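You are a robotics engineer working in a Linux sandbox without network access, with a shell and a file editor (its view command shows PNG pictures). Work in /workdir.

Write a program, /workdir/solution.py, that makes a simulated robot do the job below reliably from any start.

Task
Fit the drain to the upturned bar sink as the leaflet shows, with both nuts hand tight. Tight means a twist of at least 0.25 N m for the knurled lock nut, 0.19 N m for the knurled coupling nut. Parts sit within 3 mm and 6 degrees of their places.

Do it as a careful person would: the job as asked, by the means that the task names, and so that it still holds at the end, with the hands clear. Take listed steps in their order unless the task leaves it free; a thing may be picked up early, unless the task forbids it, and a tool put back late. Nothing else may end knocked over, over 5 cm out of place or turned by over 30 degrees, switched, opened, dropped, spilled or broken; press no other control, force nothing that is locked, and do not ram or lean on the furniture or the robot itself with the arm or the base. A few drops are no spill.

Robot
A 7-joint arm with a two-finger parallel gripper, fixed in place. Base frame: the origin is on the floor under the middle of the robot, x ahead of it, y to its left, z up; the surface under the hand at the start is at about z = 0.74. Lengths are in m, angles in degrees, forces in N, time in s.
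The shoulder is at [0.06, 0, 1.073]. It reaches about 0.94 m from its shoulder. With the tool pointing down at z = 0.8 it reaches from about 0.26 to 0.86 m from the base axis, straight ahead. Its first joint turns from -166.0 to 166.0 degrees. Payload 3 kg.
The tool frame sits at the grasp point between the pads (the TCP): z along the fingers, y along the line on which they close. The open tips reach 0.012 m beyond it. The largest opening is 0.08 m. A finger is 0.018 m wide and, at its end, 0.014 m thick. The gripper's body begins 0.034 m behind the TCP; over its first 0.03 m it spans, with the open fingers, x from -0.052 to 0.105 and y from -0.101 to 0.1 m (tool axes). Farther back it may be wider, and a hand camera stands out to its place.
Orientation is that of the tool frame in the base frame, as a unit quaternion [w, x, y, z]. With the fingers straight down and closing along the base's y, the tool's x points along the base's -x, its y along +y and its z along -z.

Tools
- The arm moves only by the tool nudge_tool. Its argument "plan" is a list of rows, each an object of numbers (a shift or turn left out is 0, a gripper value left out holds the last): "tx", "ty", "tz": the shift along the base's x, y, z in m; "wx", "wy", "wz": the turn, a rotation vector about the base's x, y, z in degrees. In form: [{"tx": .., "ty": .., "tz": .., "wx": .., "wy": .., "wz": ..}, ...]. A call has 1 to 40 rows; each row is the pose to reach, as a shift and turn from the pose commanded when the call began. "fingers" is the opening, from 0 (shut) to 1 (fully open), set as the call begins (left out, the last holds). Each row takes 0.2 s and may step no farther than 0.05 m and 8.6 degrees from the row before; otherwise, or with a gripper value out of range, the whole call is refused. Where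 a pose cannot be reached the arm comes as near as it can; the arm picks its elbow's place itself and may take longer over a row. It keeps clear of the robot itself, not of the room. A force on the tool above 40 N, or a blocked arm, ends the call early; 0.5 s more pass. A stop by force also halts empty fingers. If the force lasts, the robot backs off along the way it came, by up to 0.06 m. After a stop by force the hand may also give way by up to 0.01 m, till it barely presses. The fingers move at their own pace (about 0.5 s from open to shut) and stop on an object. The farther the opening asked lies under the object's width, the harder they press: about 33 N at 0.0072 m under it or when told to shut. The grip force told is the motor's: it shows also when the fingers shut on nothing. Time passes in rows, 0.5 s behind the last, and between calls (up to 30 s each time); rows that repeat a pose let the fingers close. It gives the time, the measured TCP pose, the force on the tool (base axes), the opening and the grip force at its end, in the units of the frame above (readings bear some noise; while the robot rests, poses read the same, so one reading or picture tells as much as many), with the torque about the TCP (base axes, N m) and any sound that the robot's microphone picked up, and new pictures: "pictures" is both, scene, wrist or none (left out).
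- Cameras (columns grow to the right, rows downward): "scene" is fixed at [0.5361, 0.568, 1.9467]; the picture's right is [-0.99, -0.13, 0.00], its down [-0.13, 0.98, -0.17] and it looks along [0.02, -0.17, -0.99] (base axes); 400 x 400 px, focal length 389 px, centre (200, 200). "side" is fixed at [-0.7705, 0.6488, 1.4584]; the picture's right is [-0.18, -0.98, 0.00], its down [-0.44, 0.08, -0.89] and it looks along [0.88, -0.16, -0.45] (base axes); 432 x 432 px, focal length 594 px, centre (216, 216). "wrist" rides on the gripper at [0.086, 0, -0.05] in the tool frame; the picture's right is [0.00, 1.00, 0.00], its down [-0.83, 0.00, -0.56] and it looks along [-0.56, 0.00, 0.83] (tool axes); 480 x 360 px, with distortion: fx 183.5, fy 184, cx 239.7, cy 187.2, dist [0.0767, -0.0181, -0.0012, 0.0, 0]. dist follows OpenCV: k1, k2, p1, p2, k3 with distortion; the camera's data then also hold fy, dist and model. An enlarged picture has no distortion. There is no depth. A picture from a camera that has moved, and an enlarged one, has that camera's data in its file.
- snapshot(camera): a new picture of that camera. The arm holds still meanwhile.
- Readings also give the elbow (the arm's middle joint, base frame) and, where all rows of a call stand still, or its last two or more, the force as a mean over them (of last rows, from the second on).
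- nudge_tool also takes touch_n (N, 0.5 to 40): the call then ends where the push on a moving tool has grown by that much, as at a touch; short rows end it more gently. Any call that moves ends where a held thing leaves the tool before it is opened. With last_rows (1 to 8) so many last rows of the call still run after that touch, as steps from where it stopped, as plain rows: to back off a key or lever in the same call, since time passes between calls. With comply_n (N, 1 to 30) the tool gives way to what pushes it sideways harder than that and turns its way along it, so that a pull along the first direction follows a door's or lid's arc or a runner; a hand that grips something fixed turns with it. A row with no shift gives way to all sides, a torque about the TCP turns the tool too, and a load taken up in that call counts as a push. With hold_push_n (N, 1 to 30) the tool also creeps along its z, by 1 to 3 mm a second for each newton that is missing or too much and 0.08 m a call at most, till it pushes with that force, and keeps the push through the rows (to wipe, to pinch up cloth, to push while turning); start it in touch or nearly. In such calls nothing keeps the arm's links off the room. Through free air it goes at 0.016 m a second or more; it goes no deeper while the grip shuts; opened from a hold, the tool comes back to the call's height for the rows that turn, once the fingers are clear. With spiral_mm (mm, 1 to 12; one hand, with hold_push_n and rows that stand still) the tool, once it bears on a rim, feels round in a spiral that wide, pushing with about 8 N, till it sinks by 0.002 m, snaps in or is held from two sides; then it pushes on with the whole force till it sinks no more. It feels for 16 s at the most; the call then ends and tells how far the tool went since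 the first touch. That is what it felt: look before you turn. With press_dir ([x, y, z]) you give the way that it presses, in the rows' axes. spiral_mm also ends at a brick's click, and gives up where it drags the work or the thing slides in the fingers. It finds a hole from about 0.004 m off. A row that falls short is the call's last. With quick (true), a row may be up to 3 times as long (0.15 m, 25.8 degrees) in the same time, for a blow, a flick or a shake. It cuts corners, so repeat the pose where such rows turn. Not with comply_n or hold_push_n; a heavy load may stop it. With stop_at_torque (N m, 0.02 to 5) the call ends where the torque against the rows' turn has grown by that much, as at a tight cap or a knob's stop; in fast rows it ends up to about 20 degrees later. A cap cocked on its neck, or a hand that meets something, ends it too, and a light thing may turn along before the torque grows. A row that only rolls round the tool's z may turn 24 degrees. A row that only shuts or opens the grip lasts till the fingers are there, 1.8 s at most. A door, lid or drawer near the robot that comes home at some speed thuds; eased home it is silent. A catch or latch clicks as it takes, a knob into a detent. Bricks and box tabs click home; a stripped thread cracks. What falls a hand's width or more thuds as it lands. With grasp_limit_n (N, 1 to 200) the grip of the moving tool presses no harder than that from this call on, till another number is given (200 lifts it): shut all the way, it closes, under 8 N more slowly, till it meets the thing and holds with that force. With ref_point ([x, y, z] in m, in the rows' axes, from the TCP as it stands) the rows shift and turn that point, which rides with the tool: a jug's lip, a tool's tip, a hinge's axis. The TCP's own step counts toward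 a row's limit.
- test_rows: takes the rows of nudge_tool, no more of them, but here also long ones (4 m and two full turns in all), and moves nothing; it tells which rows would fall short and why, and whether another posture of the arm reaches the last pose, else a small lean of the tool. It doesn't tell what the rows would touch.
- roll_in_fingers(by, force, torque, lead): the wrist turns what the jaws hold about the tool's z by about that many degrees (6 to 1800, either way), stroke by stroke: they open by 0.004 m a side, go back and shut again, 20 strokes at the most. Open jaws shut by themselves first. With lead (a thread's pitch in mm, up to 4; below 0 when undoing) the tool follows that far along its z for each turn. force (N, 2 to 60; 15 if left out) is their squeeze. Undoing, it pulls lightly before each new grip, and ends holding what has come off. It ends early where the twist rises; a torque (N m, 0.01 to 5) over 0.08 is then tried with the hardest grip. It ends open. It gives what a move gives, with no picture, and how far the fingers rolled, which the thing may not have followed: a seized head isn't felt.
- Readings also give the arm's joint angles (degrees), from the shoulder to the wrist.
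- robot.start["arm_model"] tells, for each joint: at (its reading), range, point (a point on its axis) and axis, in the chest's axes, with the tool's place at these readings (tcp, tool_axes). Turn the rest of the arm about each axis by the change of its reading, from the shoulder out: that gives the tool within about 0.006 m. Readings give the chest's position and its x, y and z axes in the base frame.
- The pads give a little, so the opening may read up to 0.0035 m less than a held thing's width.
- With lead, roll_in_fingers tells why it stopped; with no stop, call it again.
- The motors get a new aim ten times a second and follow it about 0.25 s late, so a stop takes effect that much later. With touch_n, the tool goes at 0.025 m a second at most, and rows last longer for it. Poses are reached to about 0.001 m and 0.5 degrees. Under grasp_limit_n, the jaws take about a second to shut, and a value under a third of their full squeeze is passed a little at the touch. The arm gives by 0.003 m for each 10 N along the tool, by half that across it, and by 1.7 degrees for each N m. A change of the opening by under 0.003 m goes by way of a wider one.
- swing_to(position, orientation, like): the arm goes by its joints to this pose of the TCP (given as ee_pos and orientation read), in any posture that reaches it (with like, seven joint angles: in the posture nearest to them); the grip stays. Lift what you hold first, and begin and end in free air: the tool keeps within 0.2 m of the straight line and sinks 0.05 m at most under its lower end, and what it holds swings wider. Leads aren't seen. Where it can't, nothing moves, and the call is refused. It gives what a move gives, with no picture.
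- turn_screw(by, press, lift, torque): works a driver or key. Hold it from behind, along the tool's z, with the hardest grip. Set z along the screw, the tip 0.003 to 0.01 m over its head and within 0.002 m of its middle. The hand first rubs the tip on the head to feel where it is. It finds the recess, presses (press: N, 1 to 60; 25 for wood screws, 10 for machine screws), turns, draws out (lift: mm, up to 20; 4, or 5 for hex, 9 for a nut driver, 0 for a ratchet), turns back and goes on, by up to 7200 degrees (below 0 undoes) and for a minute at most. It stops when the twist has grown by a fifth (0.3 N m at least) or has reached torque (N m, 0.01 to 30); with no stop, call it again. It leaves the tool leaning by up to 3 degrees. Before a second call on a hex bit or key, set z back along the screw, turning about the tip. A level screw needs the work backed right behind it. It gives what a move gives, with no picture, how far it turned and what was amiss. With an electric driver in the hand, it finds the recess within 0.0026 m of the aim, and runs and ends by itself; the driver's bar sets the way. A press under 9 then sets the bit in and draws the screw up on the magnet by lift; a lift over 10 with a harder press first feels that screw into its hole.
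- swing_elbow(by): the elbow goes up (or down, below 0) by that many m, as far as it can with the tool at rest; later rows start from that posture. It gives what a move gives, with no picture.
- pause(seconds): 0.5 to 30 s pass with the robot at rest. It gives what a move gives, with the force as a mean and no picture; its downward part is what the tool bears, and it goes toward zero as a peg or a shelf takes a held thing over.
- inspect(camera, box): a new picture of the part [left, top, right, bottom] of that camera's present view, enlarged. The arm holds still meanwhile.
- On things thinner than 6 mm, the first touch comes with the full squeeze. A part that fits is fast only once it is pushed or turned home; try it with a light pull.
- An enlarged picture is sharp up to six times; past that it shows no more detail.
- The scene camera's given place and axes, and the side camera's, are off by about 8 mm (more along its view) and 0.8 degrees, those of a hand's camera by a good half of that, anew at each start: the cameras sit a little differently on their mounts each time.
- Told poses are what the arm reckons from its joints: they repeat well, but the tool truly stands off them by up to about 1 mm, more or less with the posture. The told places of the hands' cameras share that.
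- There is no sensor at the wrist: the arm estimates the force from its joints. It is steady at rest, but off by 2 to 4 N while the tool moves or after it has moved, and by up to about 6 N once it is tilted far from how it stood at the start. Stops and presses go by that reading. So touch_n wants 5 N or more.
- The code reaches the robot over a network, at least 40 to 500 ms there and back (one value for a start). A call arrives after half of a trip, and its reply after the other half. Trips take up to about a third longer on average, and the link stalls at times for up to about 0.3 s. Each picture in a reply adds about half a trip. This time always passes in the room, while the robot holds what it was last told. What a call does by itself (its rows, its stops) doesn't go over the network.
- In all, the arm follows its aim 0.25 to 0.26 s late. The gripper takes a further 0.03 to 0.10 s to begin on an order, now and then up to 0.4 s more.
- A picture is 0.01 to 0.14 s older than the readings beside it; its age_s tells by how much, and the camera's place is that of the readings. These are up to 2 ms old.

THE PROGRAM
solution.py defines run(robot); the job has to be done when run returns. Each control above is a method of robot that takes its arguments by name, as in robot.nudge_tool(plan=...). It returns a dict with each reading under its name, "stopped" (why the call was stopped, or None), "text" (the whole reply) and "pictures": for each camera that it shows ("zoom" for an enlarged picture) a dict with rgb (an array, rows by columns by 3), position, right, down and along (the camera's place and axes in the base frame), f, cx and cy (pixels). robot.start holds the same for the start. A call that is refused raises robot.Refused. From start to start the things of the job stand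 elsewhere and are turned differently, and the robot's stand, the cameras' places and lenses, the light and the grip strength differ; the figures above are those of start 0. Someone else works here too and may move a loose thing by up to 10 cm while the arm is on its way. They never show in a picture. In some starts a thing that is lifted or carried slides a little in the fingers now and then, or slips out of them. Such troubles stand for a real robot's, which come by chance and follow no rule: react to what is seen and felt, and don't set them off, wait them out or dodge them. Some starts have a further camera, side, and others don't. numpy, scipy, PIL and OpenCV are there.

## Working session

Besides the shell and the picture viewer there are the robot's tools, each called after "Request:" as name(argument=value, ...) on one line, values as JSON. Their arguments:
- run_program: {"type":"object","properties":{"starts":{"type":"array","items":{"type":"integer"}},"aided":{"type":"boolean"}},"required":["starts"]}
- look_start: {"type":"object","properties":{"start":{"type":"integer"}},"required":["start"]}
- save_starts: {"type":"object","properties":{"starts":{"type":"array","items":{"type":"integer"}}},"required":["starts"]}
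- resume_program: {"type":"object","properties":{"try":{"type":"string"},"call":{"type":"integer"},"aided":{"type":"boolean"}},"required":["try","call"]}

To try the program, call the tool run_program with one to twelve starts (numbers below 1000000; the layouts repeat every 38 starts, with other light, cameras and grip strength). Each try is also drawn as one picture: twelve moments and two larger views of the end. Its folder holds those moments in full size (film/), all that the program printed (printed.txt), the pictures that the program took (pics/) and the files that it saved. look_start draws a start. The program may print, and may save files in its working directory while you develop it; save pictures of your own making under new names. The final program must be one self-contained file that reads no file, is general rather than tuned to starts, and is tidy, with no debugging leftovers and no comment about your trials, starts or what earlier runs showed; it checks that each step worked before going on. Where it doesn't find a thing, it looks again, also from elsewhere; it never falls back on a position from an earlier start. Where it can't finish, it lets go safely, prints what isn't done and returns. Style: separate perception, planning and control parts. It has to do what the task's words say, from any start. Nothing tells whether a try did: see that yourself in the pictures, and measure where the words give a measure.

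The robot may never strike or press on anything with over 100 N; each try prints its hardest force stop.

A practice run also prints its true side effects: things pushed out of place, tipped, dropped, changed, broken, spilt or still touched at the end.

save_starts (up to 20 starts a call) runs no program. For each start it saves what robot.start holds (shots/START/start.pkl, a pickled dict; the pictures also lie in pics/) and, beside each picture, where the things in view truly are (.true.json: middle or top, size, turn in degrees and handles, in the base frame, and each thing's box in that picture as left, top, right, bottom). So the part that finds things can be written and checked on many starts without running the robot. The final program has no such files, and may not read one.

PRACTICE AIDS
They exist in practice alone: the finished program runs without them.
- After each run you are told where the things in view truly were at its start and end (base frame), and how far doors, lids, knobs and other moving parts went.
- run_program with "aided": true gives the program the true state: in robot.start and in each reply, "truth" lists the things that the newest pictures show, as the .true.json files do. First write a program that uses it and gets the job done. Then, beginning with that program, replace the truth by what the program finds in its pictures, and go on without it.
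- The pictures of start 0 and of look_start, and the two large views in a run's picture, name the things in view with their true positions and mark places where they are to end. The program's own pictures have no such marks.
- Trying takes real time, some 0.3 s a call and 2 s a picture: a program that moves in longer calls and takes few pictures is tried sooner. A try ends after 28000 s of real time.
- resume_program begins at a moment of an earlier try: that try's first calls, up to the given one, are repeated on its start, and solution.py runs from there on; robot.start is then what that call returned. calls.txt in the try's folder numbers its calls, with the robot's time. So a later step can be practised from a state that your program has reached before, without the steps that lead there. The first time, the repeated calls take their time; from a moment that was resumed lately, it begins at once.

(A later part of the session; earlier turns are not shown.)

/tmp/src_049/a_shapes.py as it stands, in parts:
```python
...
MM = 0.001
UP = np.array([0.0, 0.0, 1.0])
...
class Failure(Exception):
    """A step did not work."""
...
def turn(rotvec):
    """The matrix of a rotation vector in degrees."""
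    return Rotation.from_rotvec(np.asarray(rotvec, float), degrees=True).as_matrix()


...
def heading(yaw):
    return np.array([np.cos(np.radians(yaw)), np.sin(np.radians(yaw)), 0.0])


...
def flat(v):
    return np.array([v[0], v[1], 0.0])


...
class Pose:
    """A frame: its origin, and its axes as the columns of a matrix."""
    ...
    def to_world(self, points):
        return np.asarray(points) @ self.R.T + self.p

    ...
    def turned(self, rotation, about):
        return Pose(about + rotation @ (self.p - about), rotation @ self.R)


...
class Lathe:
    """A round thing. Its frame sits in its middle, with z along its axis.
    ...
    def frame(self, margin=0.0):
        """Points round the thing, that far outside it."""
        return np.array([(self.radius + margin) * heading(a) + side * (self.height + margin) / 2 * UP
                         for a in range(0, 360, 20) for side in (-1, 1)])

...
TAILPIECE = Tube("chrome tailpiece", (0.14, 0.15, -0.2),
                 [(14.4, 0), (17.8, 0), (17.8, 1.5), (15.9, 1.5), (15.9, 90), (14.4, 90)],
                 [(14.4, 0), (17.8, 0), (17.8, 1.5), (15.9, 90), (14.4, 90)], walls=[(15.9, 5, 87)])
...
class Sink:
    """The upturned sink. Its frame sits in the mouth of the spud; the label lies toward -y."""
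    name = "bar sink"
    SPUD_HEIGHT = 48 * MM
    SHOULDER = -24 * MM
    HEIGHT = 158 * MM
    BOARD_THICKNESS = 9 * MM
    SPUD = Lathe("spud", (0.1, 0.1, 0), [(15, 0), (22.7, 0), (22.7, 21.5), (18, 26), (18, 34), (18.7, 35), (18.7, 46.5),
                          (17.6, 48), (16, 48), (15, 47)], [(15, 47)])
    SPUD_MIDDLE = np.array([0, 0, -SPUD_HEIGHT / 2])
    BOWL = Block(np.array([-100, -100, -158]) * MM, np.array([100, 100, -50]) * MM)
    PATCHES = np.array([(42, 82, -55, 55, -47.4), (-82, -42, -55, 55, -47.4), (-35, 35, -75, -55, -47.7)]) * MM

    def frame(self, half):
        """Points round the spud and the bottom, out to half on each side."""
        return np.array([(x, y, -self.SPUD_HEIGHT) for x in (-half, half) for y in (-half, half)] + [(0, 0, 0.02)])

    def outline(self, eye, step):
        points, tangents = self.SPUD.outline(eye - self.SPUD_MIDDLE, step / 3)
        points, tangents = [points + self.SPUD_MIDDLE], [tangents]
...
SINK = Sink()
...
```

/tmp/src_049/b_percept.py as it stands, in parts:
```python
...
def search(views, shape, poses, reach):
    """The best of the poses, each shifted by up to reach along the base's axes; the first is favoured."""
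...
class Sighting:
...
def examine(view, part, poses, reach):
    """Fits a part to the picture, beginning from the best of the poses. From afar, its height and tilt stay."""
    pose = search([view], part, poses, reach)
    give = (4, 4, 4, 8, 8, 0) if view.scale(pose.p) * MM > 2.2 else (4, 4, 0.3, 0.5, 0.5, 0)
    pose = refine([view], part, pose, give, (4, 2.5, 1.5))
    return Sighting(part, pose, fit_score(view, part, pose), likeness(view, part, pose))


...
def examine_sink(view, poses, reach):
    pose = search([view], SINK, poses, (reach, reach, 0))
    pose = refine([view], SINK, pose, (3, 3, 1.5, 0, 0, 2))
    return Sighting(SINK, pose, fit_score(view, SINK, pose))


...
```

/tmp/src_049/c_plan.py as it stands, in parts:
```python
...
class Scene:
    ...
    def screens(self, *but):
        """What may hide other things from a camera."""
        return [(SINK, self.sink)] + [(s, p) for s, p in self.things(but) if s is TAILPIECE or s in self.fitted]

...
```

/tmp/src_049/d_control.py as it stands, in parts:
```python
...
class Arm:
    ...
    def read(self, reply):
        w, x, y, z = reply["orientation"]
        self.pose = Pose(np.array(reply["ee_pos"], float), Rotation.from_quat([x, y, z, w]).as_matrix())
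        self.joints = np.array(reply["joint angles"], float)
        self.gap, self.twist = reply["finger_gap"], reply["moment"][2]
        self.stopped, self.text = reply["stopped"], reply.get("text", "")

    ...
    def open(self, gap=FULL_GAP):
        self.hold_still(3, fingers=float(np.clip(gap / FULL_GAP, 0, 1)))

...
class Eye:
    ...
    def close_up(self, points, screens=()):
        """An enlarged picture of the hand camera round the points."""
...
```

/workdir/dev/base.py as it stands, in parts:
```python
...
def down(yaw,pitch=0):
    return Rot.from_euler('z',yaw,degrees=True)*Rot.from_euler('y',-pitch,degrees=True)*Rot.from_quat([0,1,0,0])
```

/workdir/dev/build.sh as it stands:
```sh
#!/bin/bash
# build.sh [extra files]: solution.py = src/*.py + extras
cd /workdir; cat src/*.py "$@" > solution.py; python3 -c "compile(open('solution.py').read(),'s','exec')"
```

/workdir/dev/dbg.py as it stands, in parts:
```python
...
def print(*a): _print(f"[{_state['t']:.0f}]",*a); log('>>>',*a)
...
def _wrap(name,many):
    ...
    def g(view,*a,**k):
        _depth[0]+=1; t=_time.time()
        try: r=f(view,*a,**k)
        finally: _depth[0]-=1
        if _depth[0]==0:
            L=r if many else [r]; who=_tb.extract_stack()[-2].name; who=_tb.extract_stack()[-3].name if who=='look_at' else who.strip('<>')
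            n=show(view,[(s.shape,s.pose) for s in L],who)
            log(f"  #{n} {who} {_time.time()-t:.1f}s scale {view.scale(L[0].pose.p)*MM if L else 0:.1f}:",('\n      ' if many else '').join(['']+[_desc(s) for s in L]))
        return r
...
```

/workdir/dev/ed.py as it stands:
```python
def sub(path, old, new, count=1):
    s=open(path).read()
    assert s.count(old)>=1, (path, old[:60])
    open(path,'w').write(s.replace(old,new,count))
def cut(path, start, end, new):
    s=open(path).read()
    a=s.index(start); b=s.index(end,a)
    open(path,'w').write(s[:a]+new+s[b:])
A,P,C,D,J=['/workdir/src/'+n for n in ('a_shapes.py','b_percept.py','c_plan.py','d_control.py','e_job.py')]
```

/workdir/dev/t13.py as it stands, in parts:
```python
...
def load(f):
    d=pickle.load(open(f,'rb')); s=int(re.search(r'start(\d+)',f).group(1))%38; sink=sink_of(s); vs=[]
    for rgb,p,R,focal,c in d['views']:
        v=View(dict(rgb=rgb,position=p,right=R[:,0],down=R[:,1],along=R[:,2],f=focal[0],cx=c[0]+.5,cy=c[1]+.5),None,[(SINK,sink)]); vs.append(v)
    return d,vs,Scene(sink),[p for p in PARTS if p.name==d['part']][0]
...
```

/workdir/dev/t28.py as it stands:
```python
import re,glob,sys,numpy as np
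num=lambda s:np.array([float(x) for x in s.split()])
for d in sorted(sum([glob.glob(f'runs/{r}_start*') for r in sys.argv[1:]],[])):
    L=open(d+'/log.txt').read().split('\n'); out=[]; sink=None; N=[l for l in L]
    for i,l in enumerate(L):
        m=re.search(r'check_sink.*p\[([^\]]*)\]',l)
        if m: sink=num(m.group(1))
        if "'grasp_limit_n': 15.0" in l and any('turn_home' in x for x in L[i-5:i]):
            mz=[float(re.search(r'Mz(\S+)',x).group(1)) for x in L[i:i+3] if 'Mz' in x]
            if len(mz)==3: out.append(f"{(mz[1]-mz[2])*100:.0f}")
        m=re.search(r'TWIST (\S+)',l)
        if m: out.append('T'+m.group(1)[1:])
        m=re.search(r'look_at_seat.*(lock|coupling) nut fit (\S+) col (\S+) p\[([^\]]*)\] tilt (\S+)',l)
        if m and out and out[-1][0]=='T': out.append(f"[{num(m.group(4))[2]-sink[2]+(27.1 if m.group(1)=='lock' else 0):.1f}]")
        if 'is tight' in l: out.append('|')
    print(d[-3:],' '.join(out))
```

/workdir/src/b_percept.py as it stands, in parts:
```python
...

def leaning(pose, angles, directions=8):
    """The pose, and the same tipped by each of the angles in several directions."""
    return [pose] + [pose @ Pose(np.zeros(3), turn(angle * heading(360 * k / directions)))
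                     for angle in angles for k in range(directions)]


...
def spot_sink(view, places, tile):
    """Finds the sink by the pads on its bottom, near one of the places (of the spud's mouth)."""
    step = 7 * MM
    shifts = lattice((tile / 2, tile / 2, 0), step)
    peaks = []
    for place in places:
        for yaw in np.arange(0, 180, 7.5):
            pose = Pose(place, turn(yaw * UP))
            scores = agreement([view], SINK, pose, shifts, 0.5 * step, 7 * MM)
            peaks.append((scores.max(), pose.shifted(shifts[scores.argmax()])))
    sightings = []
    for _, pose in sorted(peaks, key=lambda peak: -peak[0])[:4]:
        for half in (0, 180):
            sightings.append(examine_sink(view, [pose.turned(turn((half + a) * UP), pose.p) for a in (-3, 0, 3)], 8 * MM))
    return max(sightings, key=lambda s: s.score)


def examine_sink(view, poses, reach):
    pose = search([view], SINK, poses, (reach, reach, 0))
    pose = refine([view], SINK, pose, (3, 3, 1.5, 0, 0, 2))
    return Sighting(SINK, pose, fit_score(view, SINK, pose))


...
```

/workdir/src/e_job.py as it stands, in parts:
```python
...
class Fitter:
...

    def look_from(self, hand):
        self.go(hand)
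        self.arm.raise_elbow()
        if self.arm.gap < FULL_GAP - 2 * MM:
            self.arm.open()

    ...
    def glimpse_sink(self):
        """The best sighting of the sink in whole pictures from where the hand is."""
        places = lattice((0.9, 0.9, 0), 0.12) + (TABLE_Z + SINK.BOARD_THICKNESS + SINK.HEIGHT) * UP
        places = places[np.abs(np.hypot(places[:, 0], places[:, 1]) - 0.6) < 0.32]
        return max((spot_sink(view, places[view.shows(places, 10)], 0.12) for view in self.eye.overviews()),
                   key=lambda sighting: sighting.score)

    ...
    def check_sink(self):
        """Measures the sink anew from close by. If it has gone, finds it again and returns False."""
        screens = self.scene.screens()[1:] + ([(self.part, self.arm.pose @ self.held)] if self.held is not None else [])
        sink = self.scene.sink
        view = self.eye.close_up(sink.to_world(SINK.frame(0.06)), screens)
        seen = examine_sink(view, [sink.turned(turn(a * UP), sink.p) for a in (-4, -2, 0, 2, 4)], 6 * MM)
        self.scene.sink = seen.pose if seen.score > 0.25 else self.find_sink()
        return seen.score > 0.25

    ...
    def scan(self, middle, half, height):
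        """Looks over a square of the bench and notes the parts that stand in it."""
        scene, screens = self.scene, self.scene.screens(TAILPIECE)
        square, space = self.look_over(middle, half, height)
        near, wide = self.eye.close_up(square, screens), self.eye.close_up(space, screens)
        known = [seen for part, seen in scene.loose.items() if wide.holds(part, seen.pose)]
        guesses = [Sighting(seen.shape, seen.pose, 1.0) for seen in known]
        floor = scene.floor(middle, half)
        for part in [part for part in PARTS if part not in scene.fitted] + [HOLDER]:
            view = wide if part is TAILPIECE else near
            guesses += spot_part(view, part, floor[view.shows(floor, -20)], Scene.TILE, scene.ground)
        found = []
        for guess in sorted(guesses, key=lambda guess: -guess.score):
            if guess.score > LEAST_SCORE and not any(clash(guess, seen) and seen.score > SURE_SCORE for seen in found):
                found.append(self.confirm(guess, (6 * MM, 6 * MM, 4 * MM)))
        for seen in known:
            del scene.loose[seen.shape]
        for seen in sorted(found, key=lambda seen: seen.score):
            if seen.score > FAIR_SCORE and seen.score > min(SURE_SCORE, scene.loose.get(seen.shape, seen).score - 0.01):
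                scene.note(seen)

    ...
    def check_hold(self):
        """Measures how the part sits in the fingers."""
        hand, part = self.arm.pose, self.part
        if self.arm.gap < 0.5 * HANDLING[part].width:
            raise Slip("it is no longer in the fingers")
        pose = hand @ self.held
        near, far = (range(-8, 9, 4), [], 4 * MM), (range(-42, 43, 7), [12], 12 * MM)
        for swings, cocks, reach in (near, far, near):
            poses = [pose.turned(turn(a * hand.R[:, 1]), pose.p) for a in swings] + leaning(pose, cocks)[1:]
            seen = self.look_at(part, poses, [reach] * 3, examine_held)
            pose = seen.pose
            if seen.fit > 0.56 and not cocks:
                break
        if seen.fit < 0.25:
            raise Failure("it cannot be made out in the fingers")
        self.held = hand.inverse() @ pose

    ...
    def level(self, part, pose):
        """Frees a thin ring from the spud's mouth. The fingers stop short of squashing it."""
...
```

```bash
cd /workdir; cat runs/049_start*/log.txt | grep check_sink | awk '{print $9}' | sort -n | awk '{a[NR]=$1} END{print NR, a[1],a[2],a[3],a[5],a[10],a[int(NR/4)],a[int(NR/2)],a[NR]}'; cat > /tmp/e.py <<'EOF'
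exec(open('/workdir/dev/ed.py').read())
sub(J,'''        seen = examine_sink(view, [sink.turned(turn(a * UP), sink.p) for a in (-4, -2, 0, 2, 4)], 6 * MM)
''','''        seen = max((examine_sink(view, [sink.turned(turn(a * UP), sink.p) for a in angles], reach)
                    for angles, reach in (((0, -2, 2), 5 * MM), (range(-12, 13), 10 * MM))), key=score_of)
''')
sub(P,'''def leaning(pose''','''def score_of(sighting):
    return sighting.score


def leaning(pose''')
import re
for f in (P,J):
    s=open(f).read()
    s=s.replace('key=lambda sighting: sighting.score','key=score_of').replace('key=lambda s: s.score','key=score_of').replace('key=lambda seen: seen.score','key=score_of').replace('key=lambda guess: -guess.score','key=score_of, reverse=True')
    open(f,'w').write(s)
EOF
python3 /tmp/e.py; bash dev/build.sh dev/dbg.py; grep -n "score_of" src/*.py | cut -c1-170
```

```text
204 0.05 0.36 0.40 0.41 0.46 0.62 0.65 0.74
src/b_percept.py:222:def score_of(sighting):
src/b_percept.py:318:    return max(sightings, key=score_of)
src/b_percept.py:359:    return max(sightings, key=score_of)
src/e_job.py:61:                   key=score_of)
src/e_job.py:112:                    for angles, reach in (((0, -2, 2), 5 * MM), (range(-12, 13), 10 * MM))), key=score_of)
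src/e_job.py:155:        for guess in sorted(guesses, key=score_of, reverse=True):
src/e_job.py:160:        for seen in sorted(found, key=score_of):
src/e_job.py:219:                best = max(best, seen, key=score_of)
src/e_job.py:428:            seen = max(seen, other, key=score_of)
```

Request:
run_program(starts=[74,75,76,77,78,82,83,84,88,90,91,92])

```text
start 74: the program ran to its end; ended at 943 s after 496 calls; force stops 0; side effects: none; picture: runs/050_start74/film.png
truly, at the start (base frame, m): rubber gasket middle [0.272, 0.513, 0.759], turned -45.0 degrees; fibre friction ring middle [0.209, 0.605, 0.758], turned -45.0 degrees; pressure ring middle [0.411, 0.663, 0.753], turned 49.0 degrees; flanged washer middle [0.799, 0.273, 0.758], turned -152.0 degrees; chrome tailpiece middle [0.61, 0.108, 0.794], turned 55.0 degrees; knurled lock nut middle [0.283, 0.72, 0.755], turned -108.0 degrees; knurled coupling nut middle [0.702, 0.291, 0.757], turned 49.0 degrees; bar sink middle [0.499, 0.385, 0.828], turned -45.0 degrees; drain job board middle [0.491, 0.378, 0.749], turned -45.0 degrees
truly, at the end (base frame, m): rubber gasket middle [0.497, 0.384, 0.861], turned -81.0 degrees; fibre friction ring middle [0.497, 0.385, 0.863], turned -70.0 degrees; pressure ring middle [0.498, 0.385, 0.869], turned 22.0 degrees; flanged washer middle [0.498, 0.385, 0.908], turned -132.0 degrees; chrome tailpiece middle [0.497, 0.385, 0.954], turned 84.0 degrees; knurled lock nut middle [0.498, 0.385, 0.88], turned -159.0 degrees; knurled coupling nut middle [0.498, 0.385, 0.907], turned -159.0 degrees; bar sink middle [0.498, 0.385, 0.828], turned -47.0 degrees; drain job board middle [0.492, 0.378, 0.749], turned -45.0 degrees
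[130] The rubber gasket is in its place.
[179] The fibre friction ring is in its place.
[227] The pressure ring is in its place.
[272] The knurled lock nut is in its place.
[482] The knurled lock nut is tight: it took 0.77 N m.
[533] The flanged washer is in its place.
[574] The chrome tailpiece is in its place.
[625] The knurled coupling nut is in its place.
[940] The knurled coupling nut is tight: it took 0.52 N m.

start 75: the program ran to its end; ended at 984 s after 498 calls; force stops 0; side effects: none; picture: runs/050_start75/film.png
truly, at the start (base frame, m): rubber gasket middle [0.202, 0.513, 0.759], turned -45.0 degrees; fibre friction ring middle [0.138, 0.605, 0.758], turned -45.0 degrees; pressure ring middle [0.165, 0.694, 0.753], turned 123.0 degrees; flanged washer middle [0.548, 0.209, 0.758], turned 122.0 degrees; chrome tailpiece middle [0.622, 0.296, 0.794], turned -130.0 degrees; knurled lock nut middle [0.347, 0.684, 0.755], turned 88.0 degrees; knurled coupling nut middle [0.646, 0.034, 0.757], turned 111.0 degrees
truly, at the end (base frame, m): rubber gasket middle [0.427, 0.384, 0.861], turned -76.0 degrees; fibre friction ring middle [0.428, 0.385, 0.863], turned -70.0 degrees; pressure ring middle [0.427, 0.384, 0.869], turned 68.0 degrees; flanged washer middle [0.428, 0.384, 0.908], turned 99.0 degrees; chrome tailpiece middle [0.428, 0.385, 0.954], turned -82.0 degrees; knurled lock nut middle [0.427, 0.384, 0.88], turned 48.0 degrees; knurled coupling nut middle [0.427, 0.384, 0.907], turned -27.0 degrees; bar sink middle [0.427, 0.384, 0.828], turned -46.0 degrees; drain job board middle [0.421, 0.378, 0.749], turned -45.0 degrees
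[108] The rubber gasket is in its place.
[162] The fibre friction ring is in its place.
[212] The pressure ring is in its place.
[239] The knurled lock nut: it slipped out of the fingers.
[301] The knurled lock nut is in its place.
[518] The knurled lock nut is tight: it took 0.43 N m.
[573] The flanged washer is in its place.
[612] The chrome tailpiece is in its place.
[666] The knurled coupling nut is in its place.
[980] The knurled coupling nut is tight: it took 0.43 N m.

start 76: the program ran to its end; ended at 1176 s after 553 calls; force stops 0; side effects: none; picture: runs/050_start76/film.png
truly, at the start (base frame, m): rubber gasket middle [0.237, 0.619, 0.759], turned -45.0 degrees; fibre friction ring middle [0.173, 0.711, 0.758], turned -45.0 degrees; pressure ring middle [0.354, 0.645, 0.753], turned -140.0 degrees; flanged washer middle [0.612, 0.3, 0.758], turned -147.0 degrees; chrome tailpiece middle [0.523, 0.303, 0.794], turned -41.0 degrees; knurled lock nut middle [0.317, 0.772, 0.755], turned -99.0 degrees; knurled coupling nut middle [0.768, 0.354, 0.757], turned -105.0 degrees; bar sink middle [0.463, 0.491, 0.828], turned -45.0 degrees; drain job board middle [0.456, 0.484, 0.749], turned -45.0 degrees
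truly, at the end (base frame, m): rubber gasket middle [0.462, 0.486, 0.861], turned -70.0 degrees; fibre friction ring middle [0.462, 0.487, 0.863], turned -64.0 degrees; pressure ring middle [0.462, 0.487, 0.869], turned -44.0 degrees; flanged washer middle [0.463, 0.486, 0.908], turned 145.0 degrees; chrome tailpiece middle [0.463, 0.487, 0.954], turned -39.0 degrees; knurled lock nut middle [0.462, 0.487, 0.88], turned -133.0 degrees; knurled coupling nut middle [0.462, 0.487, 0.907], turned 98.0 degrees; bar sink middle [0.462, 0.487, 0.828], turned -46.0 degrees; drain job board middle [0.456, 0.484, 0.749], turned -45.0 degrees
[133] The rubber gasket is in its place.
[192] The fibre friction ring is in its place.
[247] The pressure ring is in its place.
[275] The knurled lock nut: it slipped out of the fingers.
[341] The knurled lock nut is in its place.
[564] The knurled lock nut is tight: it took 0.73 N m.
[607] The flanged washer: it slipped out of the fingers.
[709] The flanged washer is in its place.
[755] The chrome tailpiece is in its place.
[810] The knurled coupling nut is in its place.
[1172] The knurled coupling nut is tight: it took 0.92 N m.

start 77: the program ran to its end; ended at 1207 s after 533 calls; force stops 0; side effects: none; picture: runs/050_start77/film.png
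truly, at the start (base frame, m): rubber gasket middle [0.237, 0.689, 0.759], turned -45.0 degrees; fibre friction ring middle [0.173, 0.781, 0.758], turned -45.0 degrees; pressure ring middle [0.429, 0.803, 0.753], turned 38.0 degrees; flanged washer middle [0.585, 0.426, 0.758], turned 103.0 degrees; chrome tailpiece middle [0.531, 0.37, 0.794], turned -149.0 degrees; knurled lock nut middle [0.086, 0.805, 0.755], turned 41.0 degrees; knurled coupling nut middle [0.672, 0.361, 0.757], turned -164.0 degrees; bar sink middle [0.463, 0.562, 0.828], turned -45.0 degrees; drain job board middle [0.456, 0.555, 0.749], turned -45.0 degrees
truly, at the end (base frame, m): rubber gasket middle [0.463, 0.563, 0.861], turned -73.0 degrees; fibre friction ring middle [0.463, 0.563, 0.863], turned -63.0 degrees; pressure ring middle [0.463, 0.562, 0.869], turned 42.0 degrees; flanged washer middle [0.463, 0.562, 0.908], turned 132.0 degrees; chrome tailpiece middle [0.463, 0.562, 0.954], turned -149.0 degrees; knurled lock nut middle [0.462, 0.562, 0.88], turned -49.0 degrees; knurled coupling nut middle [0.462, 0.562, 0.907], turned 41.0 degrees; bar sink middle [0.462, 0.562, 0.828], turned -48.0 degrees; drain job board middle [0.456, 0.555, 0.749], turned -45.0 degrees
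[142] The rubber gasket is in its place.
[202] The fibre friction ring is in its place.
[298] The pressure ring is in its place.
[334] The knurled lock nut: it slipped out of the fingers.
[435] The knurled lock nut is in its place.
[669] The knurled lock nut is tight: it took 0.52 N m.
[734] The flanged washer is in its place.
[785] The chrome tailpiece is in its place.
[842] The knurled coupling nut is in its place.
[1203] The knurled coupling nut is tight: it took 0.60 N m.

start 78: the program ran to its end; ended at 954 s after 466 calls; force stops 0; side effects: none; picture: runs/050_start78/film.png
truly, at the start (base frame, m): rubber gasket middle [0.237, 0.619, 0.759], turned -45.0 degrees; fibre friction ring middle [0.173, 0.711, 0.758], turned -45.0 degrees; pressure ring middle [0.344, 0.661, 0.753], turned 138.0 degrees; flanged washer middle [0.769, 0.231, 0.758], turned 88.0 degrees; chrome tailpiece middle [0.621, 0.148, 0.794], turned 93.0 degrees; knurled lock nut middle [0.294, 0.791, 0.755], turned -71.0 degrees; knurled coupling nut middle [0.682, 0.442, 0.757], turned -70.0 degrees
truly, at the end (base frame, m): rubber gasket middle [0.461, 0.491, 0.861], turned -68.0 degrees; fibre friction ring middle [0.462, 0.491, 0.863], turned -63.0 degrees; pressure ring middle [0.462, 0.491, 0.869], turned -136.0 degrees; flanged washer middle [0.462, 0.491, 0.908], turned 120.0 degrees; chrome tailpiece middle [0.462, 0.491, 0.954], turned 129.0 degrees; knurled lock nut middle [0.462, 0.491, 0.88], turned -109.0 degrees; knurled coupling nut middle [0.462, 0.491, 0.907], turned 125.0 degrees; bar sink middle [0.462, 0.491, 0.828], turned -46.0 degrees; drain job board middle [0.456, 0.484, 0.749], turned -45.0 degrees; drain leaflet middle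 [0.84, 0.536, 0.873], turned -50.0 degrees
[116] The rubber gasket is in its place.
[170] The fibre friction ring is in its place.
[221] The pressure ring is in its place.
[268] The knurled lock nut is in its place.
[485] The knurled lock nut is tight: it took 0.54 N m.
[542] The flanged washer is in its place.
[589] The chrome tailpiece is in its place.
[640] The knurled coupling nut is in its place.
[951] The knurled coupling nut is tight: it took 0.80 N m.

start 82: the program ran to its end; ended at 872 s after 498 calls; force stops 0; side effects: none; picture: runs/050_start82/film.png
truly, at the start (base frame, m): rubber gasket middle [0.272, 0.513, 0.759], turned -45.0 degrees; fibre friction ring middle [0.209, 0.605, 0.758], turned -45.0 degrees; pressure ring middle [0.355, 0.728, 0.753], turned 35.0 degrees; flanged washer middle [0.665, 0.088, 0.758], turned -95.0 degrees; chrome tailpiece middle [0.684, 0.272, 0.794], turned 114.0 degrees; knurled lock nut middle [0.414, 0.605, 0.755], turned -99.0 degrees; knurled coupling nut middle [0.74, 0.208, 0.757], turned -61.0 degrees; bar sink middle [0.499, 0.385, 0.828], turned -45.0 degrees
truly, at the end (base frame, m): rubber gasket middle [0.496, 0.386, 0.861], turned -72.0 degrees; fibre friction ring middle [0.496, 0.386, 0.863], turned -70.0 degrees; pressure ring middle [0.497, 0.387, 0.869], turned 1.0 degrees; flanged washer middle [0.496, 0.387, 0.908], turned -63.0 degrees; chrome tailpiece middle [0.497, 0.386, 0.954], turned 161.0 degrees; knurled lock nut middle [0.496, 0.386, 0.88], turned -138.0 degrees; knurled coupling nut middle [0.496, 0.386, 0.907], turned 142.0 degrees; bar sink middle [0.496, 0.386, 0.828], turned -47.0 degrees; drain job board middle [0.491, 0.379, 0.749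], turned -45.0 degrees
[94] The rubber gasket is in its place.
[143] The fibre friction ring is in its place.
[189] The pressure ring is in its place.
[230] The knurled lock nut is in its place.
[429] The knurled lock nut is tight: it took 0.77 N m.
[497] The flanged washer is in its place.
[535] The chrome tailpiece is in its place.
[581] The knurled coupling nut is in its place.
[870] The knurled coupling nut is tight: it took 0.79 N m.

start 83: the program ran to its end; ended at 1160 s after 595 calls; force stops 0; side effects: none; picture: runs/050_start83/film.png
truly, at the start (base frame, m): rubber gasket middle [0.131, 0.583, 0.759], turned -45.0 degrees; fibre friction ring middle [0.067, 0.675, 0.758], turned -45.0 degrees; pressure ring middle [0.146, 0.812, 0.753], turned 92.0 degrees; flanged washer middle [0.634, 0.159, 0.758], turned 95.0 degrees; chrome tailpiece middle [0.619, 0.413, 0.794], turned 33.0 degrees; knurled lock nut middle [0.257, 0.778, 0.755], turned 138.0 degrees; knurled coupling nut middle [0.491, 0.136, 0.757], turned 162.0 degrees
truly, at the end (base frame, m): rubber gasket middle [0.356, 0.454, 0.861], turned -71.0 degrees; fibre friction ring middle [0.356, 0.454, 0.863], turned -45.0 degrees; pressure ring middle [0.357, 0.455, 0.869], turned 60.0 degrees; flanged washer middle [0.357, 0.455, 0.908], turned 143.0 degrees; chrome tailpiece middle [0.357, 0.455, 0.954], turned 54.0 degrees; knurled lock nut middle [0.356, 0.455, 0.88], turned 104.0 degrees; knurled coupling nut middle [0.356, 0.455, 0.907], turned 48.0 degrees; bar sink middle [0.356, 0.455, 0.828], turned -47.0 degrees; drain job board middle [0.35, 0.449, 0.749], turned -45.0 degrees
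[104] The rubber gasket is in its place.
[155] The fibre friction ring is in its place.
[200] The pressure ring is in its place.
[242] The knurled lock nut is in its place.
[480] The knurled lock nut is tight: it took 0.39 N m.
[517] The flanged washer: it slipped out of the fingers.
[603] The flanged washer: it slipped out of the fingers.
[693] The flanged washer is in its place.
[736] The chrome tailpiece is in its place.
[768] The knurled coupling nut: it slipped out of the fingers.
[867] The knurled coupling nut is in its place.
[1157] The knurled coupling nut is tight: it took 0.52 N m.

start 84: the program ran to its end; ended at 942 s after 480 calls; force stops 0; side effects: none; picture: runs/050_start84/film.png
truly, at the start (base frame, m): rubber gasket middle [0.131, 0.513, 0.759], turned -45.0 degrees; fibre friction ring middle [0.067, 0.605, 0.758], turned -45.0 degrees; pressure ring middle [0.183, 0.709, 0.753], turned -39.0 degrees; flanged washer middle [0.447, 0.202, 0.758], turned 111.0 degrees; chrome tailpiece middle [0.641, 0.3, 0.794], turned 169.0 degrees; knurled lock nut middle [0.309, 0.654, 0.755], turned -6.0 degrees; knurled coupling nut middle [0.499, 0.253, 0.757], turned 26.0 degrees; bar sink middle [0.357, 0.385, 0.828], turned -45.0 degrees; drain job board middle [0.35, 0.378, 0.749], turned -45.0 degrees
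truly, at the end (base frame, m): rubber gasket middle [0.354, 0.386, 0.861], turned -76.0 degrees; fibre friction ring middle [0.355, 0.386, 0.863], turned -59.0 degrees; pressure ring middle [0.354, 0.386, 0.869], turned -74.0 degrees; flanged washer middle [0.355, 0.386, 0.908], turned 89.0 degrees; chrome tailpiece middle [0.355, 0.386, 0.954], turned -168.0 degrees; knurled lock nut middle [0.354, 0.386, 0.88], turned -45.0 degrees; knurled coupling nut middle [0.354, 0.386, 0.907], turned 166.0 degrees; bar sink middle [0.354, 0.386, 0.828], turned -48.0 degrees; drain job board middle [0.35, 0.378, 0.749], turned -45.0 degrees
[102] The rubber gasket is in its place.
[155] The fibre friction ring is in its place.
[204] The pressure ring is in its place.
[249] The knurled lock nut is in its place.
[479] The knurled lock nut is tight: it took 0.90 N m.
[534] The flanged washer is in its place.
[579] The chrome tailpiece is in its place.
[629] The knurled coupling nut is in its place.
[940] The knurled coupling nut is tight: it took 1.09 N m.

start 88: the program ran to its end; ended at 987 s after 478 calls; force stops 1, the hardest at 40 N; side effects: none; picture: runs/050_start88/film.png
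truly, at the start (base frame, m): rubber gasket middle [0.166, 0.619, 0.759], turned -45.0 degrees; fibre friction ring middle [0.103, 0.711, 0.758], turned -45.0 degrees; pressure ring middle [0.267, 0.75, 0.753], turned -91.0 degrees; flanged washer middle [0.516, 0.325, 0.758], turned 177.0 degrees; chrome tailpiece middle [0.551, 0.172, 0.794], turned -144.0 degrees; knurled lock nut middle [0.187, 0.817, 0.755], turned 123.0 degrees; knurled coupling nut middle [0.616, 0.267, 0.757], turned 61.0 degrees
truly, at the end (base frame, m): rubber gasket middle [0.391, 0.492, 0.861], turned -67.0 degrees; fibre friction ring middle [0.391, 0.492, 0.863], turned -49.0 degrees; pressure ring middle [0.391, 0.492, 0.869], turned -115.0 degrees; flanged washer middle [0.391, 0.492, 0.908], turned 153.0 degrees; chrome tailpiece middle [0.392, 0.491, 0.954], turned -107.0 degrees; knurled lock nut middle [0.391, 0.492, 0.88], turned 80.0 degrees; knurled coupling nut middle [0.391, 0.492, 0.907], turned -89.0 degrees; bar sink middle [0.391, 0.492, 0.828], turned -46.0 degrees; drain job board middle [0.385, 0.484, 0.749], turned -45.0 degrees
[112] The rubber gasket is in its place.
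[165] The fibre friction ring is in its place.
[217] The pressure ring is in its place.
[268] The knurled lock nut is in its place.
[499] The knurled lock nut is tight: it took 0.76 N m.
[560] The flanged washer is in its place.
[608] The chrome tailpiece is in its place.
[665] The knurled coupling nut is in its place.
[983] The knurled coupling nut is tight: it took 0.74 N m.

start 90: the program ran to its end; ended at 1125 s after 569 calls; force stops 0; side effects: none; picture: runs/050_start90/film.png
truly, at the start (base frame, m): rubber gasket middle [0.131, 0.513, 0.759], turned -45.0 degrees; fibre friction ring middle [0.067, 0.605, 0.758], turned -45.0 degrees; pressure ring middle [0.214, 0.543, 0.753], turned 57.0 degrees; flanged washer middle [0.531, 0.161, 0.758], turned -137.0 degrees; chrome tailpiece middle [0.598, 0.062, 0.794], turned -136.0 degrees; knurled lock nut middle [0.139, 0.735, 0.755], turned 19.0 degrees; knurled coupling nut middle [0.532, 0.267, 0.757], turned 22.0 degrees
truly, at the end (base frame, m): rubber gasket middle [0.356, 0.386, 0.861], turned -78.0 degrees; fibre friction ring middle [0.356, 0.385, 0.863], turned -56.0 degrees; pressure ring middle [0.356, 0.385, 0.869], turned 137.0 degrees; flanged washer middle [0.356, 0.385, 0.908], turned -119.0 degrees; chrome tailpiece middle [0.356, 0.385, 0.954], turned -91.0 degrees; knurled lock nut middle [0.356, 0.386, 0.88], turned -36.0 degrees; knurled coupling nut middle [0.356, 0.386, 0.907], turned 180.0 degrees; bar sink middle [0.356, 0.386, 0.828], turned -46.0 degrees; drain job board middle [0.35, 0.379, 0.749], turned -45.0 degrees
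[104] The rubber gasket is in its place.
[157] The fibre friction ring is in its place.
[189] The pressure ring: it slipped out of the fingers.
[236] The pressure ring: it slipped out of the fingers.
[300] The pressure ring: it slipped out of the fingers.
[308] The pressure ring is in its place.
[338] The knurled lock nut: it slipped out of the fingers.
[401] The knurled lock nut is in its place.
[635] The knurled lock nut is tight: it took 0.79 N m.
[691] The flanged washer is in its place.
[738] The chrome tailpiece is in its place.
[792] The knurled coupling nut is in its place.
[1122] The knurled coupling nut is tight: it took 0.60 N m.

start 91: the program ran to its end; ended at 1042 s after 507 calls; force stops 0; side effects: none; picture: runs/050_start91/film.png
truly, at the start (base frame, m): rubber gasket middle [0.202, 0.654, 0.759], turned -45.0 degrees; fibre friction ring middle [0.138, 0.746, 0.758], turned -45.0 degrees; pressure ring middle [0.312, 0.756, 0.753], turned 149.0 degrees; flanged washer middle [0.73, 0.265, 0.758], turned -62.0 degrees; chrome tailpiece middle [0.465, 0.262, 0.794], turned 126.0 degrees; knurled lock nut middle [0.216, 0.847, 0.755], turned -163.0 degrees; knurled coupling nut middle [0.597, 0.236, 0.757], turned -64.0 degrees
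truly, at the end (base frame, m): rubber gasket middle [0.423, 0.516, 0.861], turned -70.0 degrees; fibre friction ring middle [0.423, 0.516, 0.863], turned -66.0 degrees; pressure ring middle [0.423, 0.515, 0.869], turned 124.0 degrees; flanged washer middle [0.422, 0.516, 0.908], turned -30.0 degrees; chrome tailpiece middle [0.423, 0.516, 0.954], turned 147.0 degrees; knurled lock nut middle [0.422, 0.516, 0.88], turned 29.0 degrees; knurled coupling nut middle [0.422, 0.516, 0.907], turned 146.0 degrees; bar sink middle [0.422, 0.516, 0.828], turned -48.0 degrees; drain job board middle [0.42, 0.519, 0.749], turned -45.0 degrees
[117] The rubber gasket is in its place.
[175] The fibre friction ring is in its place.
[226] The pressure ring is in its place.
[283] The knurled lock nut is in its place.
[506] The knurled lock nut is tight: it took 0.77 N m.
[580] The flanged washer is in its place.
[629] The chrome tailpiece is in its place.
[685] The knurled coupling nut is in its place.
[1038] The knurled coupling nut is tight: it took 0.86 N m.

start 92: the program ran to its end; ended at 891 s after 491 calls; force stops 0; side effects: none; picture: runs/050_start92/film.png
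truly, at the start (base frame, m): rubber gasket middle [0.166, 0.548, 0.759], turned -45.0 degrees; fibre friction ring middle [0.103, 0.64, 0.758], turned -45.0 degrees; pressure ring middle [0.28, 0.591, 0.753], turned 110.0 degrees; flanged washer middle [0.453, 0.218, 0.758], turned -165.0 degrees; chrome tailpiece middle [0.643, 0.223, 0.794], turned 100.0 degrees; knurled lock nut middle [0.221, 0.739, 0.755], turned 86.0 degrees; knurled coupling nut middle [0.692, 0.167, 0.757], turned 51.0 degrees; bar sink middle [0.392, 0.421, 0.828], turned -45.0 degrees
truly, at the end (base frame, m): rubber gasket middle [0.392, 0.418, 0.861], turned -72.0 degrees; fibre friction ring middle [0.392, 0.418, 0.863], turned -53.0 degrees; pressure ring middle [0.393, 0.419, 0.869], turned -167.0 degrees; flanged washer middle [0.392, 0.419, 0.908], turned 158.0 degrees; chrome tailpiece middle [0.393, 0.419, 0.954], turned 130.0 degrees; knurled lock nut middle [0.392, 0.419, 0.88], turned 31.0 degrees; knurled coupling nut middle [0.392, 0.419, 0.907], turned -91.0 degrees; bar sink middle [0.392, 0.419, 0.828], turned -46.0 degrees; drain job board middle [0.385, 0.414, 0.749], turned -45.0 degrees
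[96] The rubber gasket is in its place.
[146] The fibre friction ring is in its place.
[198] The pressure ring is in its place.
[242] The knurled lock nut is in its place.
[443] The knurled lock nut is tight: it took 0.71 N m.
[495] The flanged washer is in its place.
[539] The chrome tailpiece is in its place.
[589] The knurled coupling nut is in its place.
[888] The knurled coupling nut is tight: it took 0.70 N m.
```

```bash
cd /workdir; grep -B4 -A2 "passed its limit" runs/050_start88/log.txt | cut -c1-200; grep -E "check_sink|>>>|TWIST" runs/050_start91/log.txt | cut -c1-110;  python3 dev/t28.py 050
```

```text
  #48 genexpr 0.2s scale 2.5: bar sink fit 0.65 col 1.00 p[392.6 492.3 907.9] tilt 0.0
   [254] nudge n3  p[392.6 492.8 931.5] F[ 0.4 -0.6 -0.6] Mz0.09 g55.3/25.1 j3 28 
   [256] nudge n3  p[392.5 491.8 930.8] F[ 0.   1.2 -1. ] Mz-0.06 g55.3/24.9 j3 28 
   [257] nudge n3  p[393.7 492.3 930.6] F[ 0.  -1.1 -0.2] Mz0.09 g55.3/25.4 j3 28 
   [261] nudge n16 {'touch_n': 6} p[392.3 492.  900. ] F[ 1.7  0.7 -1.3] Mz0.03 g55.3/25.2 j3 27 stopped in row 15: the force on the tool passed its limit at 40 N (the readings are from a
  lower 9.2s True foot -24.9
   [262] nudge n3 {'fingers': 0.841} p[392.3 492.  899.8] F[ 0.6 -0.4 -0.2] Mz0.0 g67.1/0.0 j3 27 
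>>> The rubber gasket is in its place.
>>> The fibre friction ring is in its place.
>>> The pressure ring is in its place.
>>> The knurled lock nut is in its place.
  try_twist 26.7s TWIST 0.91 yaw []
  try_twist 30.9s TWIST 0.64 yaw []
>>> The knurled lock nut is tight: it took 0.77 N m.
>>> The flanged washer is in its place.
>>> The chrome tailpiece is in its place.
>>> The knurled coupling nut is in its place.
  try_twist 40.5s TWIST 0.04 yaw []
  try_twist 28.7s TWIST 0.69 yaw []
  try_twist 33.7s TWIST 1.03 yaw []
>>> The knurled coupling nut is tight: it took 0.86 N m.Traceback (most recent call last):
  File "/workdir/dev/t28.py", line 14, in <module>
    if m and out and out[-1][0]=='T': out.append(f"[{num(m.group(4))[2]-sink[2]+(27.1 if m.group(1)=='lock' else 0):.1f}]")
                                                                        ~~~~^^^
TypeError: 'NoneType' object is not subscriptable
```

```bash
cd /workdir; sed -i "s/who=_tb.extract_stack()\[-3\].name if who=='look_at' else who.strip('<>')/who=_tb.extract_stack()[-3].name if who in('look_at','<genexpr>') else who.strip('<>')/" dev/dbg.py; sed -i "s/re.search(r'check_sink.\*p/re.search(r'bar sink fit.*p/" dev/t28.py; grep -E "bar sink fit|>>>|TWIST|turn_home" runs/050_start91/log.txt | awk '/lock nut is in its/{f=1} f' | cut -c1-100 | awk 'NR<16 || /is /'; grep turn_home runs/050_start91/log.txt | tail -21 | sed 's/.*p\[//' | tr '\n' ' '; python3 dev/t28.py 050 | sed -E 's/ -?[0-9]+( |$)/ . /g; s/ -?[0-9]+( |$)/ . /g; s/ +/ /g; s/\. /./g'
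```

```text
>>> The knurled lock nut is in its place.
  #57 turn_home 0.1s scale 5.3: knurled lock nut fit 0.58 col 1.00 p[426.5 526.5 887.6] tilt 0.3
  #58 turn_home 0.1s scale 5.3: knurled lock nut fit 0.57 col 1.00 p[426.7 525.8 886.9] tilt 0.1
  #59 turn_home 0.1s scale 5.3: knurled lock nut fit 0.60 col 1.00 p[426.4 525.5 886. ] tilt 0.2
  #60 turn_home 0.1s scale 5.3: knurled lock nut fit 0.57 col 1.00 p[426.2 525.7 885. ] tilt 0.1
  #61 turn_home 0.1s scale 5.3: knurled lock nut fit 0.56 col 1.00 p[425.9 525.4 884.2] tilt 0.1
  #62 turn_home 0.1s scale 5.3: knurled lock nut fit 0.57 col 1.00 p[426.1 525.1 883.4] tilt 0.1
  #63 turn_home 0.1s scale 5.3: knurled lock nut fit 0.56 col 1.00 p[426.2 525.3 882.5] tilt 0.0
  #64 turn_home 0.1s scale 5.4: knurled lock nut fit 0.58 col 1.00 p[427.6 524.9 882. ] tilt 0.2
  try_twist 26.7s TWIST 0.91 yaw []
  #65 turn_home 0.1s scale 5.4: knurled lock nut fit 0.56 col 1.00 p[426.5 524.7 881.2] tilt 0.7
  try_twist 30.9s TWIST 0.64 yaw []
  #66 genexpr 0.1s scale 3.4: bar sink fit 0.65 col 1.00 p[425.9 524.6 907.8] tilt 0.0
  #67 genexpr 0.2s scale 3.4: bar sink fit 0.65 col 1.00 p[425.9 524.6 907.8] tilt 0.0
>>> The knurled lock nut is tight: it took 0.77 N m.
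>>> The flanged washer is in its place.
>>> The chrome tailpiece is in its place.
>>> The knurled coupling nut is in its place.
>>> The knurled coupling nut is tight: it took 0.86 N m.
427.6 524.9 882. ] tilt 0.2 426.5 524.7 881.2] tilt 0.7 425.  523.9 914.6] tilt 0.5 424.6 523.2 914.6] tilt 1.9 424.3 522.9 914. ] tilt 0.9 424.6 522.7 913.8] tilt 0.8 424.1 522.8 913.2] tilt 0.1 423.3 520.6 913.4] tilt 1.8 423.3 519.1 912.3] tilt 1.1 423.  519.4 912. ] tilt 1.5 423.2 519.2 911.3] tilt 0.8 423.1 519.4 910.8] tilt 0.1 423.  519.  910.6] tilt 0.6 423.  519.5 909.7] tilt 1.4 422.4 519.5 910.6] tilt 1.9 422.8 518.8 909.3] tilt 2.3 422.4 518.9 909.9] tilt 0.7 422.2 517.1 908.9] tilt 1.5 421.4 517.1 908.8] tilt 1.3 421.  515.8 908.3] tilt 0.9 419.6 515.2 907.1] tilt 0.8 t74 ........T.85 T.69 [-0.7] | .................T.04 .T.50 T.55 [1.0] |
t75 ........T.37 T.49 [-0.4] | ...................T.53 T.34 [1.1] |
t76 ........T.77 T.68 [-0.5] | ...............T.25 .T.06 .T.99 T.85 [0.7] |
t77 ........T.52 T.51 [0.8] | ...................T.63 T.58 [1.3] |
t78 ........T.58 T.51 [-0.5] | ..................T.64 T.96 [1.1] |
t82 ........T.85 T.68 [0.1] | ...................T.64 T.94 [0.7] |
t83 ........T.23 .T.37 T.41 [0.9] | ..................T.41 T.62 [0.5] |
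t84 .......T.02 .T.86 T.94 [1.3] | ...................T.13 T.05 [1.3] |
t88 ........T.89 T.62 [1.5] | ..................T.72 T.75 [0.1] |
t90 .......T.11 .T.84 T.74 [-0.7] | .................T0.03 .T.57 T.63 [0.9] |
t91 ........T.91 T.64 [0.7] | .................T.04 .T.69 T.03 [0.3] |
t92 ........T.67 T.76 [0.4] | ...................T.66 T.75 [0.7] |
```

```bash
cd /workdir; cat src/*.py > /tmp/clean.py; python3 -m pyflakes /tmp/clean.py 2>&1 | head; python3 - <<'EOF'
import re,collections,glob
s=open('/tmp/clean.py').read()
names=set(re.findall(r'def (\w+)',s))|set(re.findall(r'^\s*([A-Z_]{3,})\b.*=',s,re.M))|set(re.findall(r'self\.(\w+)',s))
for n in sorted(names):
    if len(re.findall(r'\b'+n+r'\b',s))<2: print('unused',n)
for f in sorted(glob.glob('src/*.py')):
    for i,l in enumerate(open(f),1):
        if len(l.rstrip('\n'))>120: print(f[4],i,len(l)-1,l.rstrip())
EOF
```

```text
python3.13: No module named pyflakes
unused __matmul__
a 210 132         return np.array([end + share * self.bore * heading(a) for share in (0.35, 0.7) for a in range(0, 360, 30)]), self.MOUTH_TINT
b 358 122             sightings.append(examine_sink(view, [pose.turned(turn((half + a) * UP), pose.p) for a in (-3, 0, 3)], 8 * MM))
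c 20 122         self.tool = Pose(np.array(model["tcp"]) + chest, Rotation.from_matrix(np.array(model["tool_axes"]).T).as_matrix())
c 373 127             tips = flat(pose.p) + aside * np.cross(UP, way) + np.linspace(first, first + self.SLIDE + 8 * MM, 4)[:, None] * way
c 453 122         The lock nut is taken from above. Over the coupling nut stands the tailpiece, so there the hand lies nearly level.
d 46 121             count = int(np.ceil(max(np.linalg.norm(shift) / speed, np.linalg.norm(rotvec) / spin, 1e-6) / self.ROW_TIME))
e 385 125         screens = self.scene.screens(TAILPIECE) + ([(self.part, self.arm.pose @ self.held)] if self.held is not None else [])
e 386 123         seen = examine(self.eye.close_up(pose.to_world(TAILPIECE.frame(6 * MM)), screens), TAILPIECE, [pose], [2 * MM] * 3)
e 534 121         """Works the nut like a ratchet, with a light grip till it is down. Returns the twist that it then took twice."""
```

```bash
cd /workdir; cat > /tmp/e.py <<'EOF'
exec(open('/workdir/dev/ed.py').read())
sub(A,'''        return np.array([end + share * self.bore * heading(a) for share in (0.35, 0.7) for a in range(0, 360, 30)]), self.MOUTH_TINT
''','''        points = [end + share * self.bore * heading(a) for share in (0.35, 0.7) for a in range(0, 360, 30)]
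        return np.array(points), self.MOUTH_TINT
''')
sub(A,'''    SPUD = Lathe("spud", (0.1, 0.1, 0), [(15, 0), (22.7, 0), (22.7, 21.5), (18, 26), (18, 34), (18.7, 35), (18.7, 46.5),
                          (17.6, 48), (16, 48), (15, 47)], [(15, 47)])
''','''    SPUD = Lathe("spud", (0.1, 0.1, 0),
                 [(15, 0), (22.7, 0), (22.7, 21.5), (18, 26), (18, 34), (18.7, 35), (18.7, 46.5), (17.6, 48), (16, 48),
                  (15, 47)],
                 [(15, 47)])
''')
cut(P,'''    sightings = []
    for _, pose in sorted(peaks, key=lambda peak: -peak[0])[:4]:''','''def examine_sink(''','''    best = [pose for _, pose in sorted(peaks, key=lambda peak: -peak[0])[:4]]
    return max((examine_sink(view, pose, (half - 3, half, half + 3), 8 * MM) for pose in best for half in (0, 180)),
               key=score_of, default=Sighting(SINK, None, 0.0))


''')
sub(P,'''def examine_sink(view, poses, reach):
    pose = search([view], SINK, poses, (reach, reach, 0))
''','''def examine_sink(view, pose, angles, reach):
    """Fits the sink to the picture, beginning from the pose turned by the best of the angles."""
    pose = search([view], SINK, [pose.turned(turn(a * UP), pose.p) for a in angles], (reach, reach, 0))
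''')
cut(J,'''        screens = self.scene.screens()[1:] + (''','''        self.scene.sink = seen.pose if''','''        sink = self.scene.sink
        view = self.eye.close_up(sink.to_world(SINK.frame(0.06)), self.scene.screens()[1:] + self.load())
        seen = max(examine_sink(view, sink, (0, -2, 2), 5 * MM), examine_sink(view, sink, range(-12, 13), 10 * MM),
                   key=score_of)
''')
sub(J,'''    def look_from(self, hand):''','''    def load(self):
        """The held part with its pose, as a list of what may stand in the camera's way."""
        return [] if self.held is None else [(self.part, self.arm.pose @ self.held)]

    def look_from(self, hand):''')
cut(J,'''        screens = self.scene.screens(TAILPIECE) + ([''','''        if seen.fit < 0.25:
            raise Failure("the tailpiece is not''','''        view = self.eye.close_up(pose.to_world(TAILPIECE.frame(6 * MM)), self.scene.screens(TAILPIECE) + self.load())
        seen = examine(view, TAILPIECE, [pose], [2 * MM] * 3)
''')
sub(C,'''        self.tool = Pose(np.array(model["tcp"]) + chest, Rotation.from_matrix(np.array(model["tool_axes"]).T).as_matrix())
''','''        tool_axes = Rotation.from_matrix(np.array(model["tool_axes"]).T).as_matrix()
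        self.tool = Pose(np.array(model["tcp"]) + chest, tool_axes)
''')
sub(C,'''            tips = flat(pose.p) + aside * np.cross(UP, way) + np.linspace(first, first + self.SLIDE + 8 * MM, 4)[:, None] * way
''','''            stations = np.linspace(first, first + self.SLIDE + 8 * MM, 4)
            tips = flat(pose.p) + aside * np.cross(UP, way) + stations[:, None] * way
''')
sub(C,"The lock nut is taken from above. Over the coupling nut stands the tailpiece, so there the hand lies nearly level.","The lock nut is taken from above. The tailpiece stands over the coupling nut, so that is taken from the side.")
sub(D,'''            count = int(np.ceil(max(np.linalg.norm(shift) / speed, np.linalg.norm(rotvec) / spin, 1e-6) / self.ROW_TIME))
''','''            duration = max(np.linalg.norm(shift) / speed, np.linalg.norm(rotvec) / spin, 1e-6)
            count = int(np.ceil(duration / self.ROW_TIME))
''')
sub(J,'''"""Works the nut like a ratchet, with a light grip till it is down. Returns the twist that it then took twice."""''','''"""Works the nut like a ratchet, with a light grip till it is down. Returns the twist, once taken twice."""''')
EOF
python3 /tmp/e.py; bash dev/build.sh dev/dbg.py; awk 'length>120{print FILENAME": "FNR}' src/*.py
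```

```text
(no output)
```

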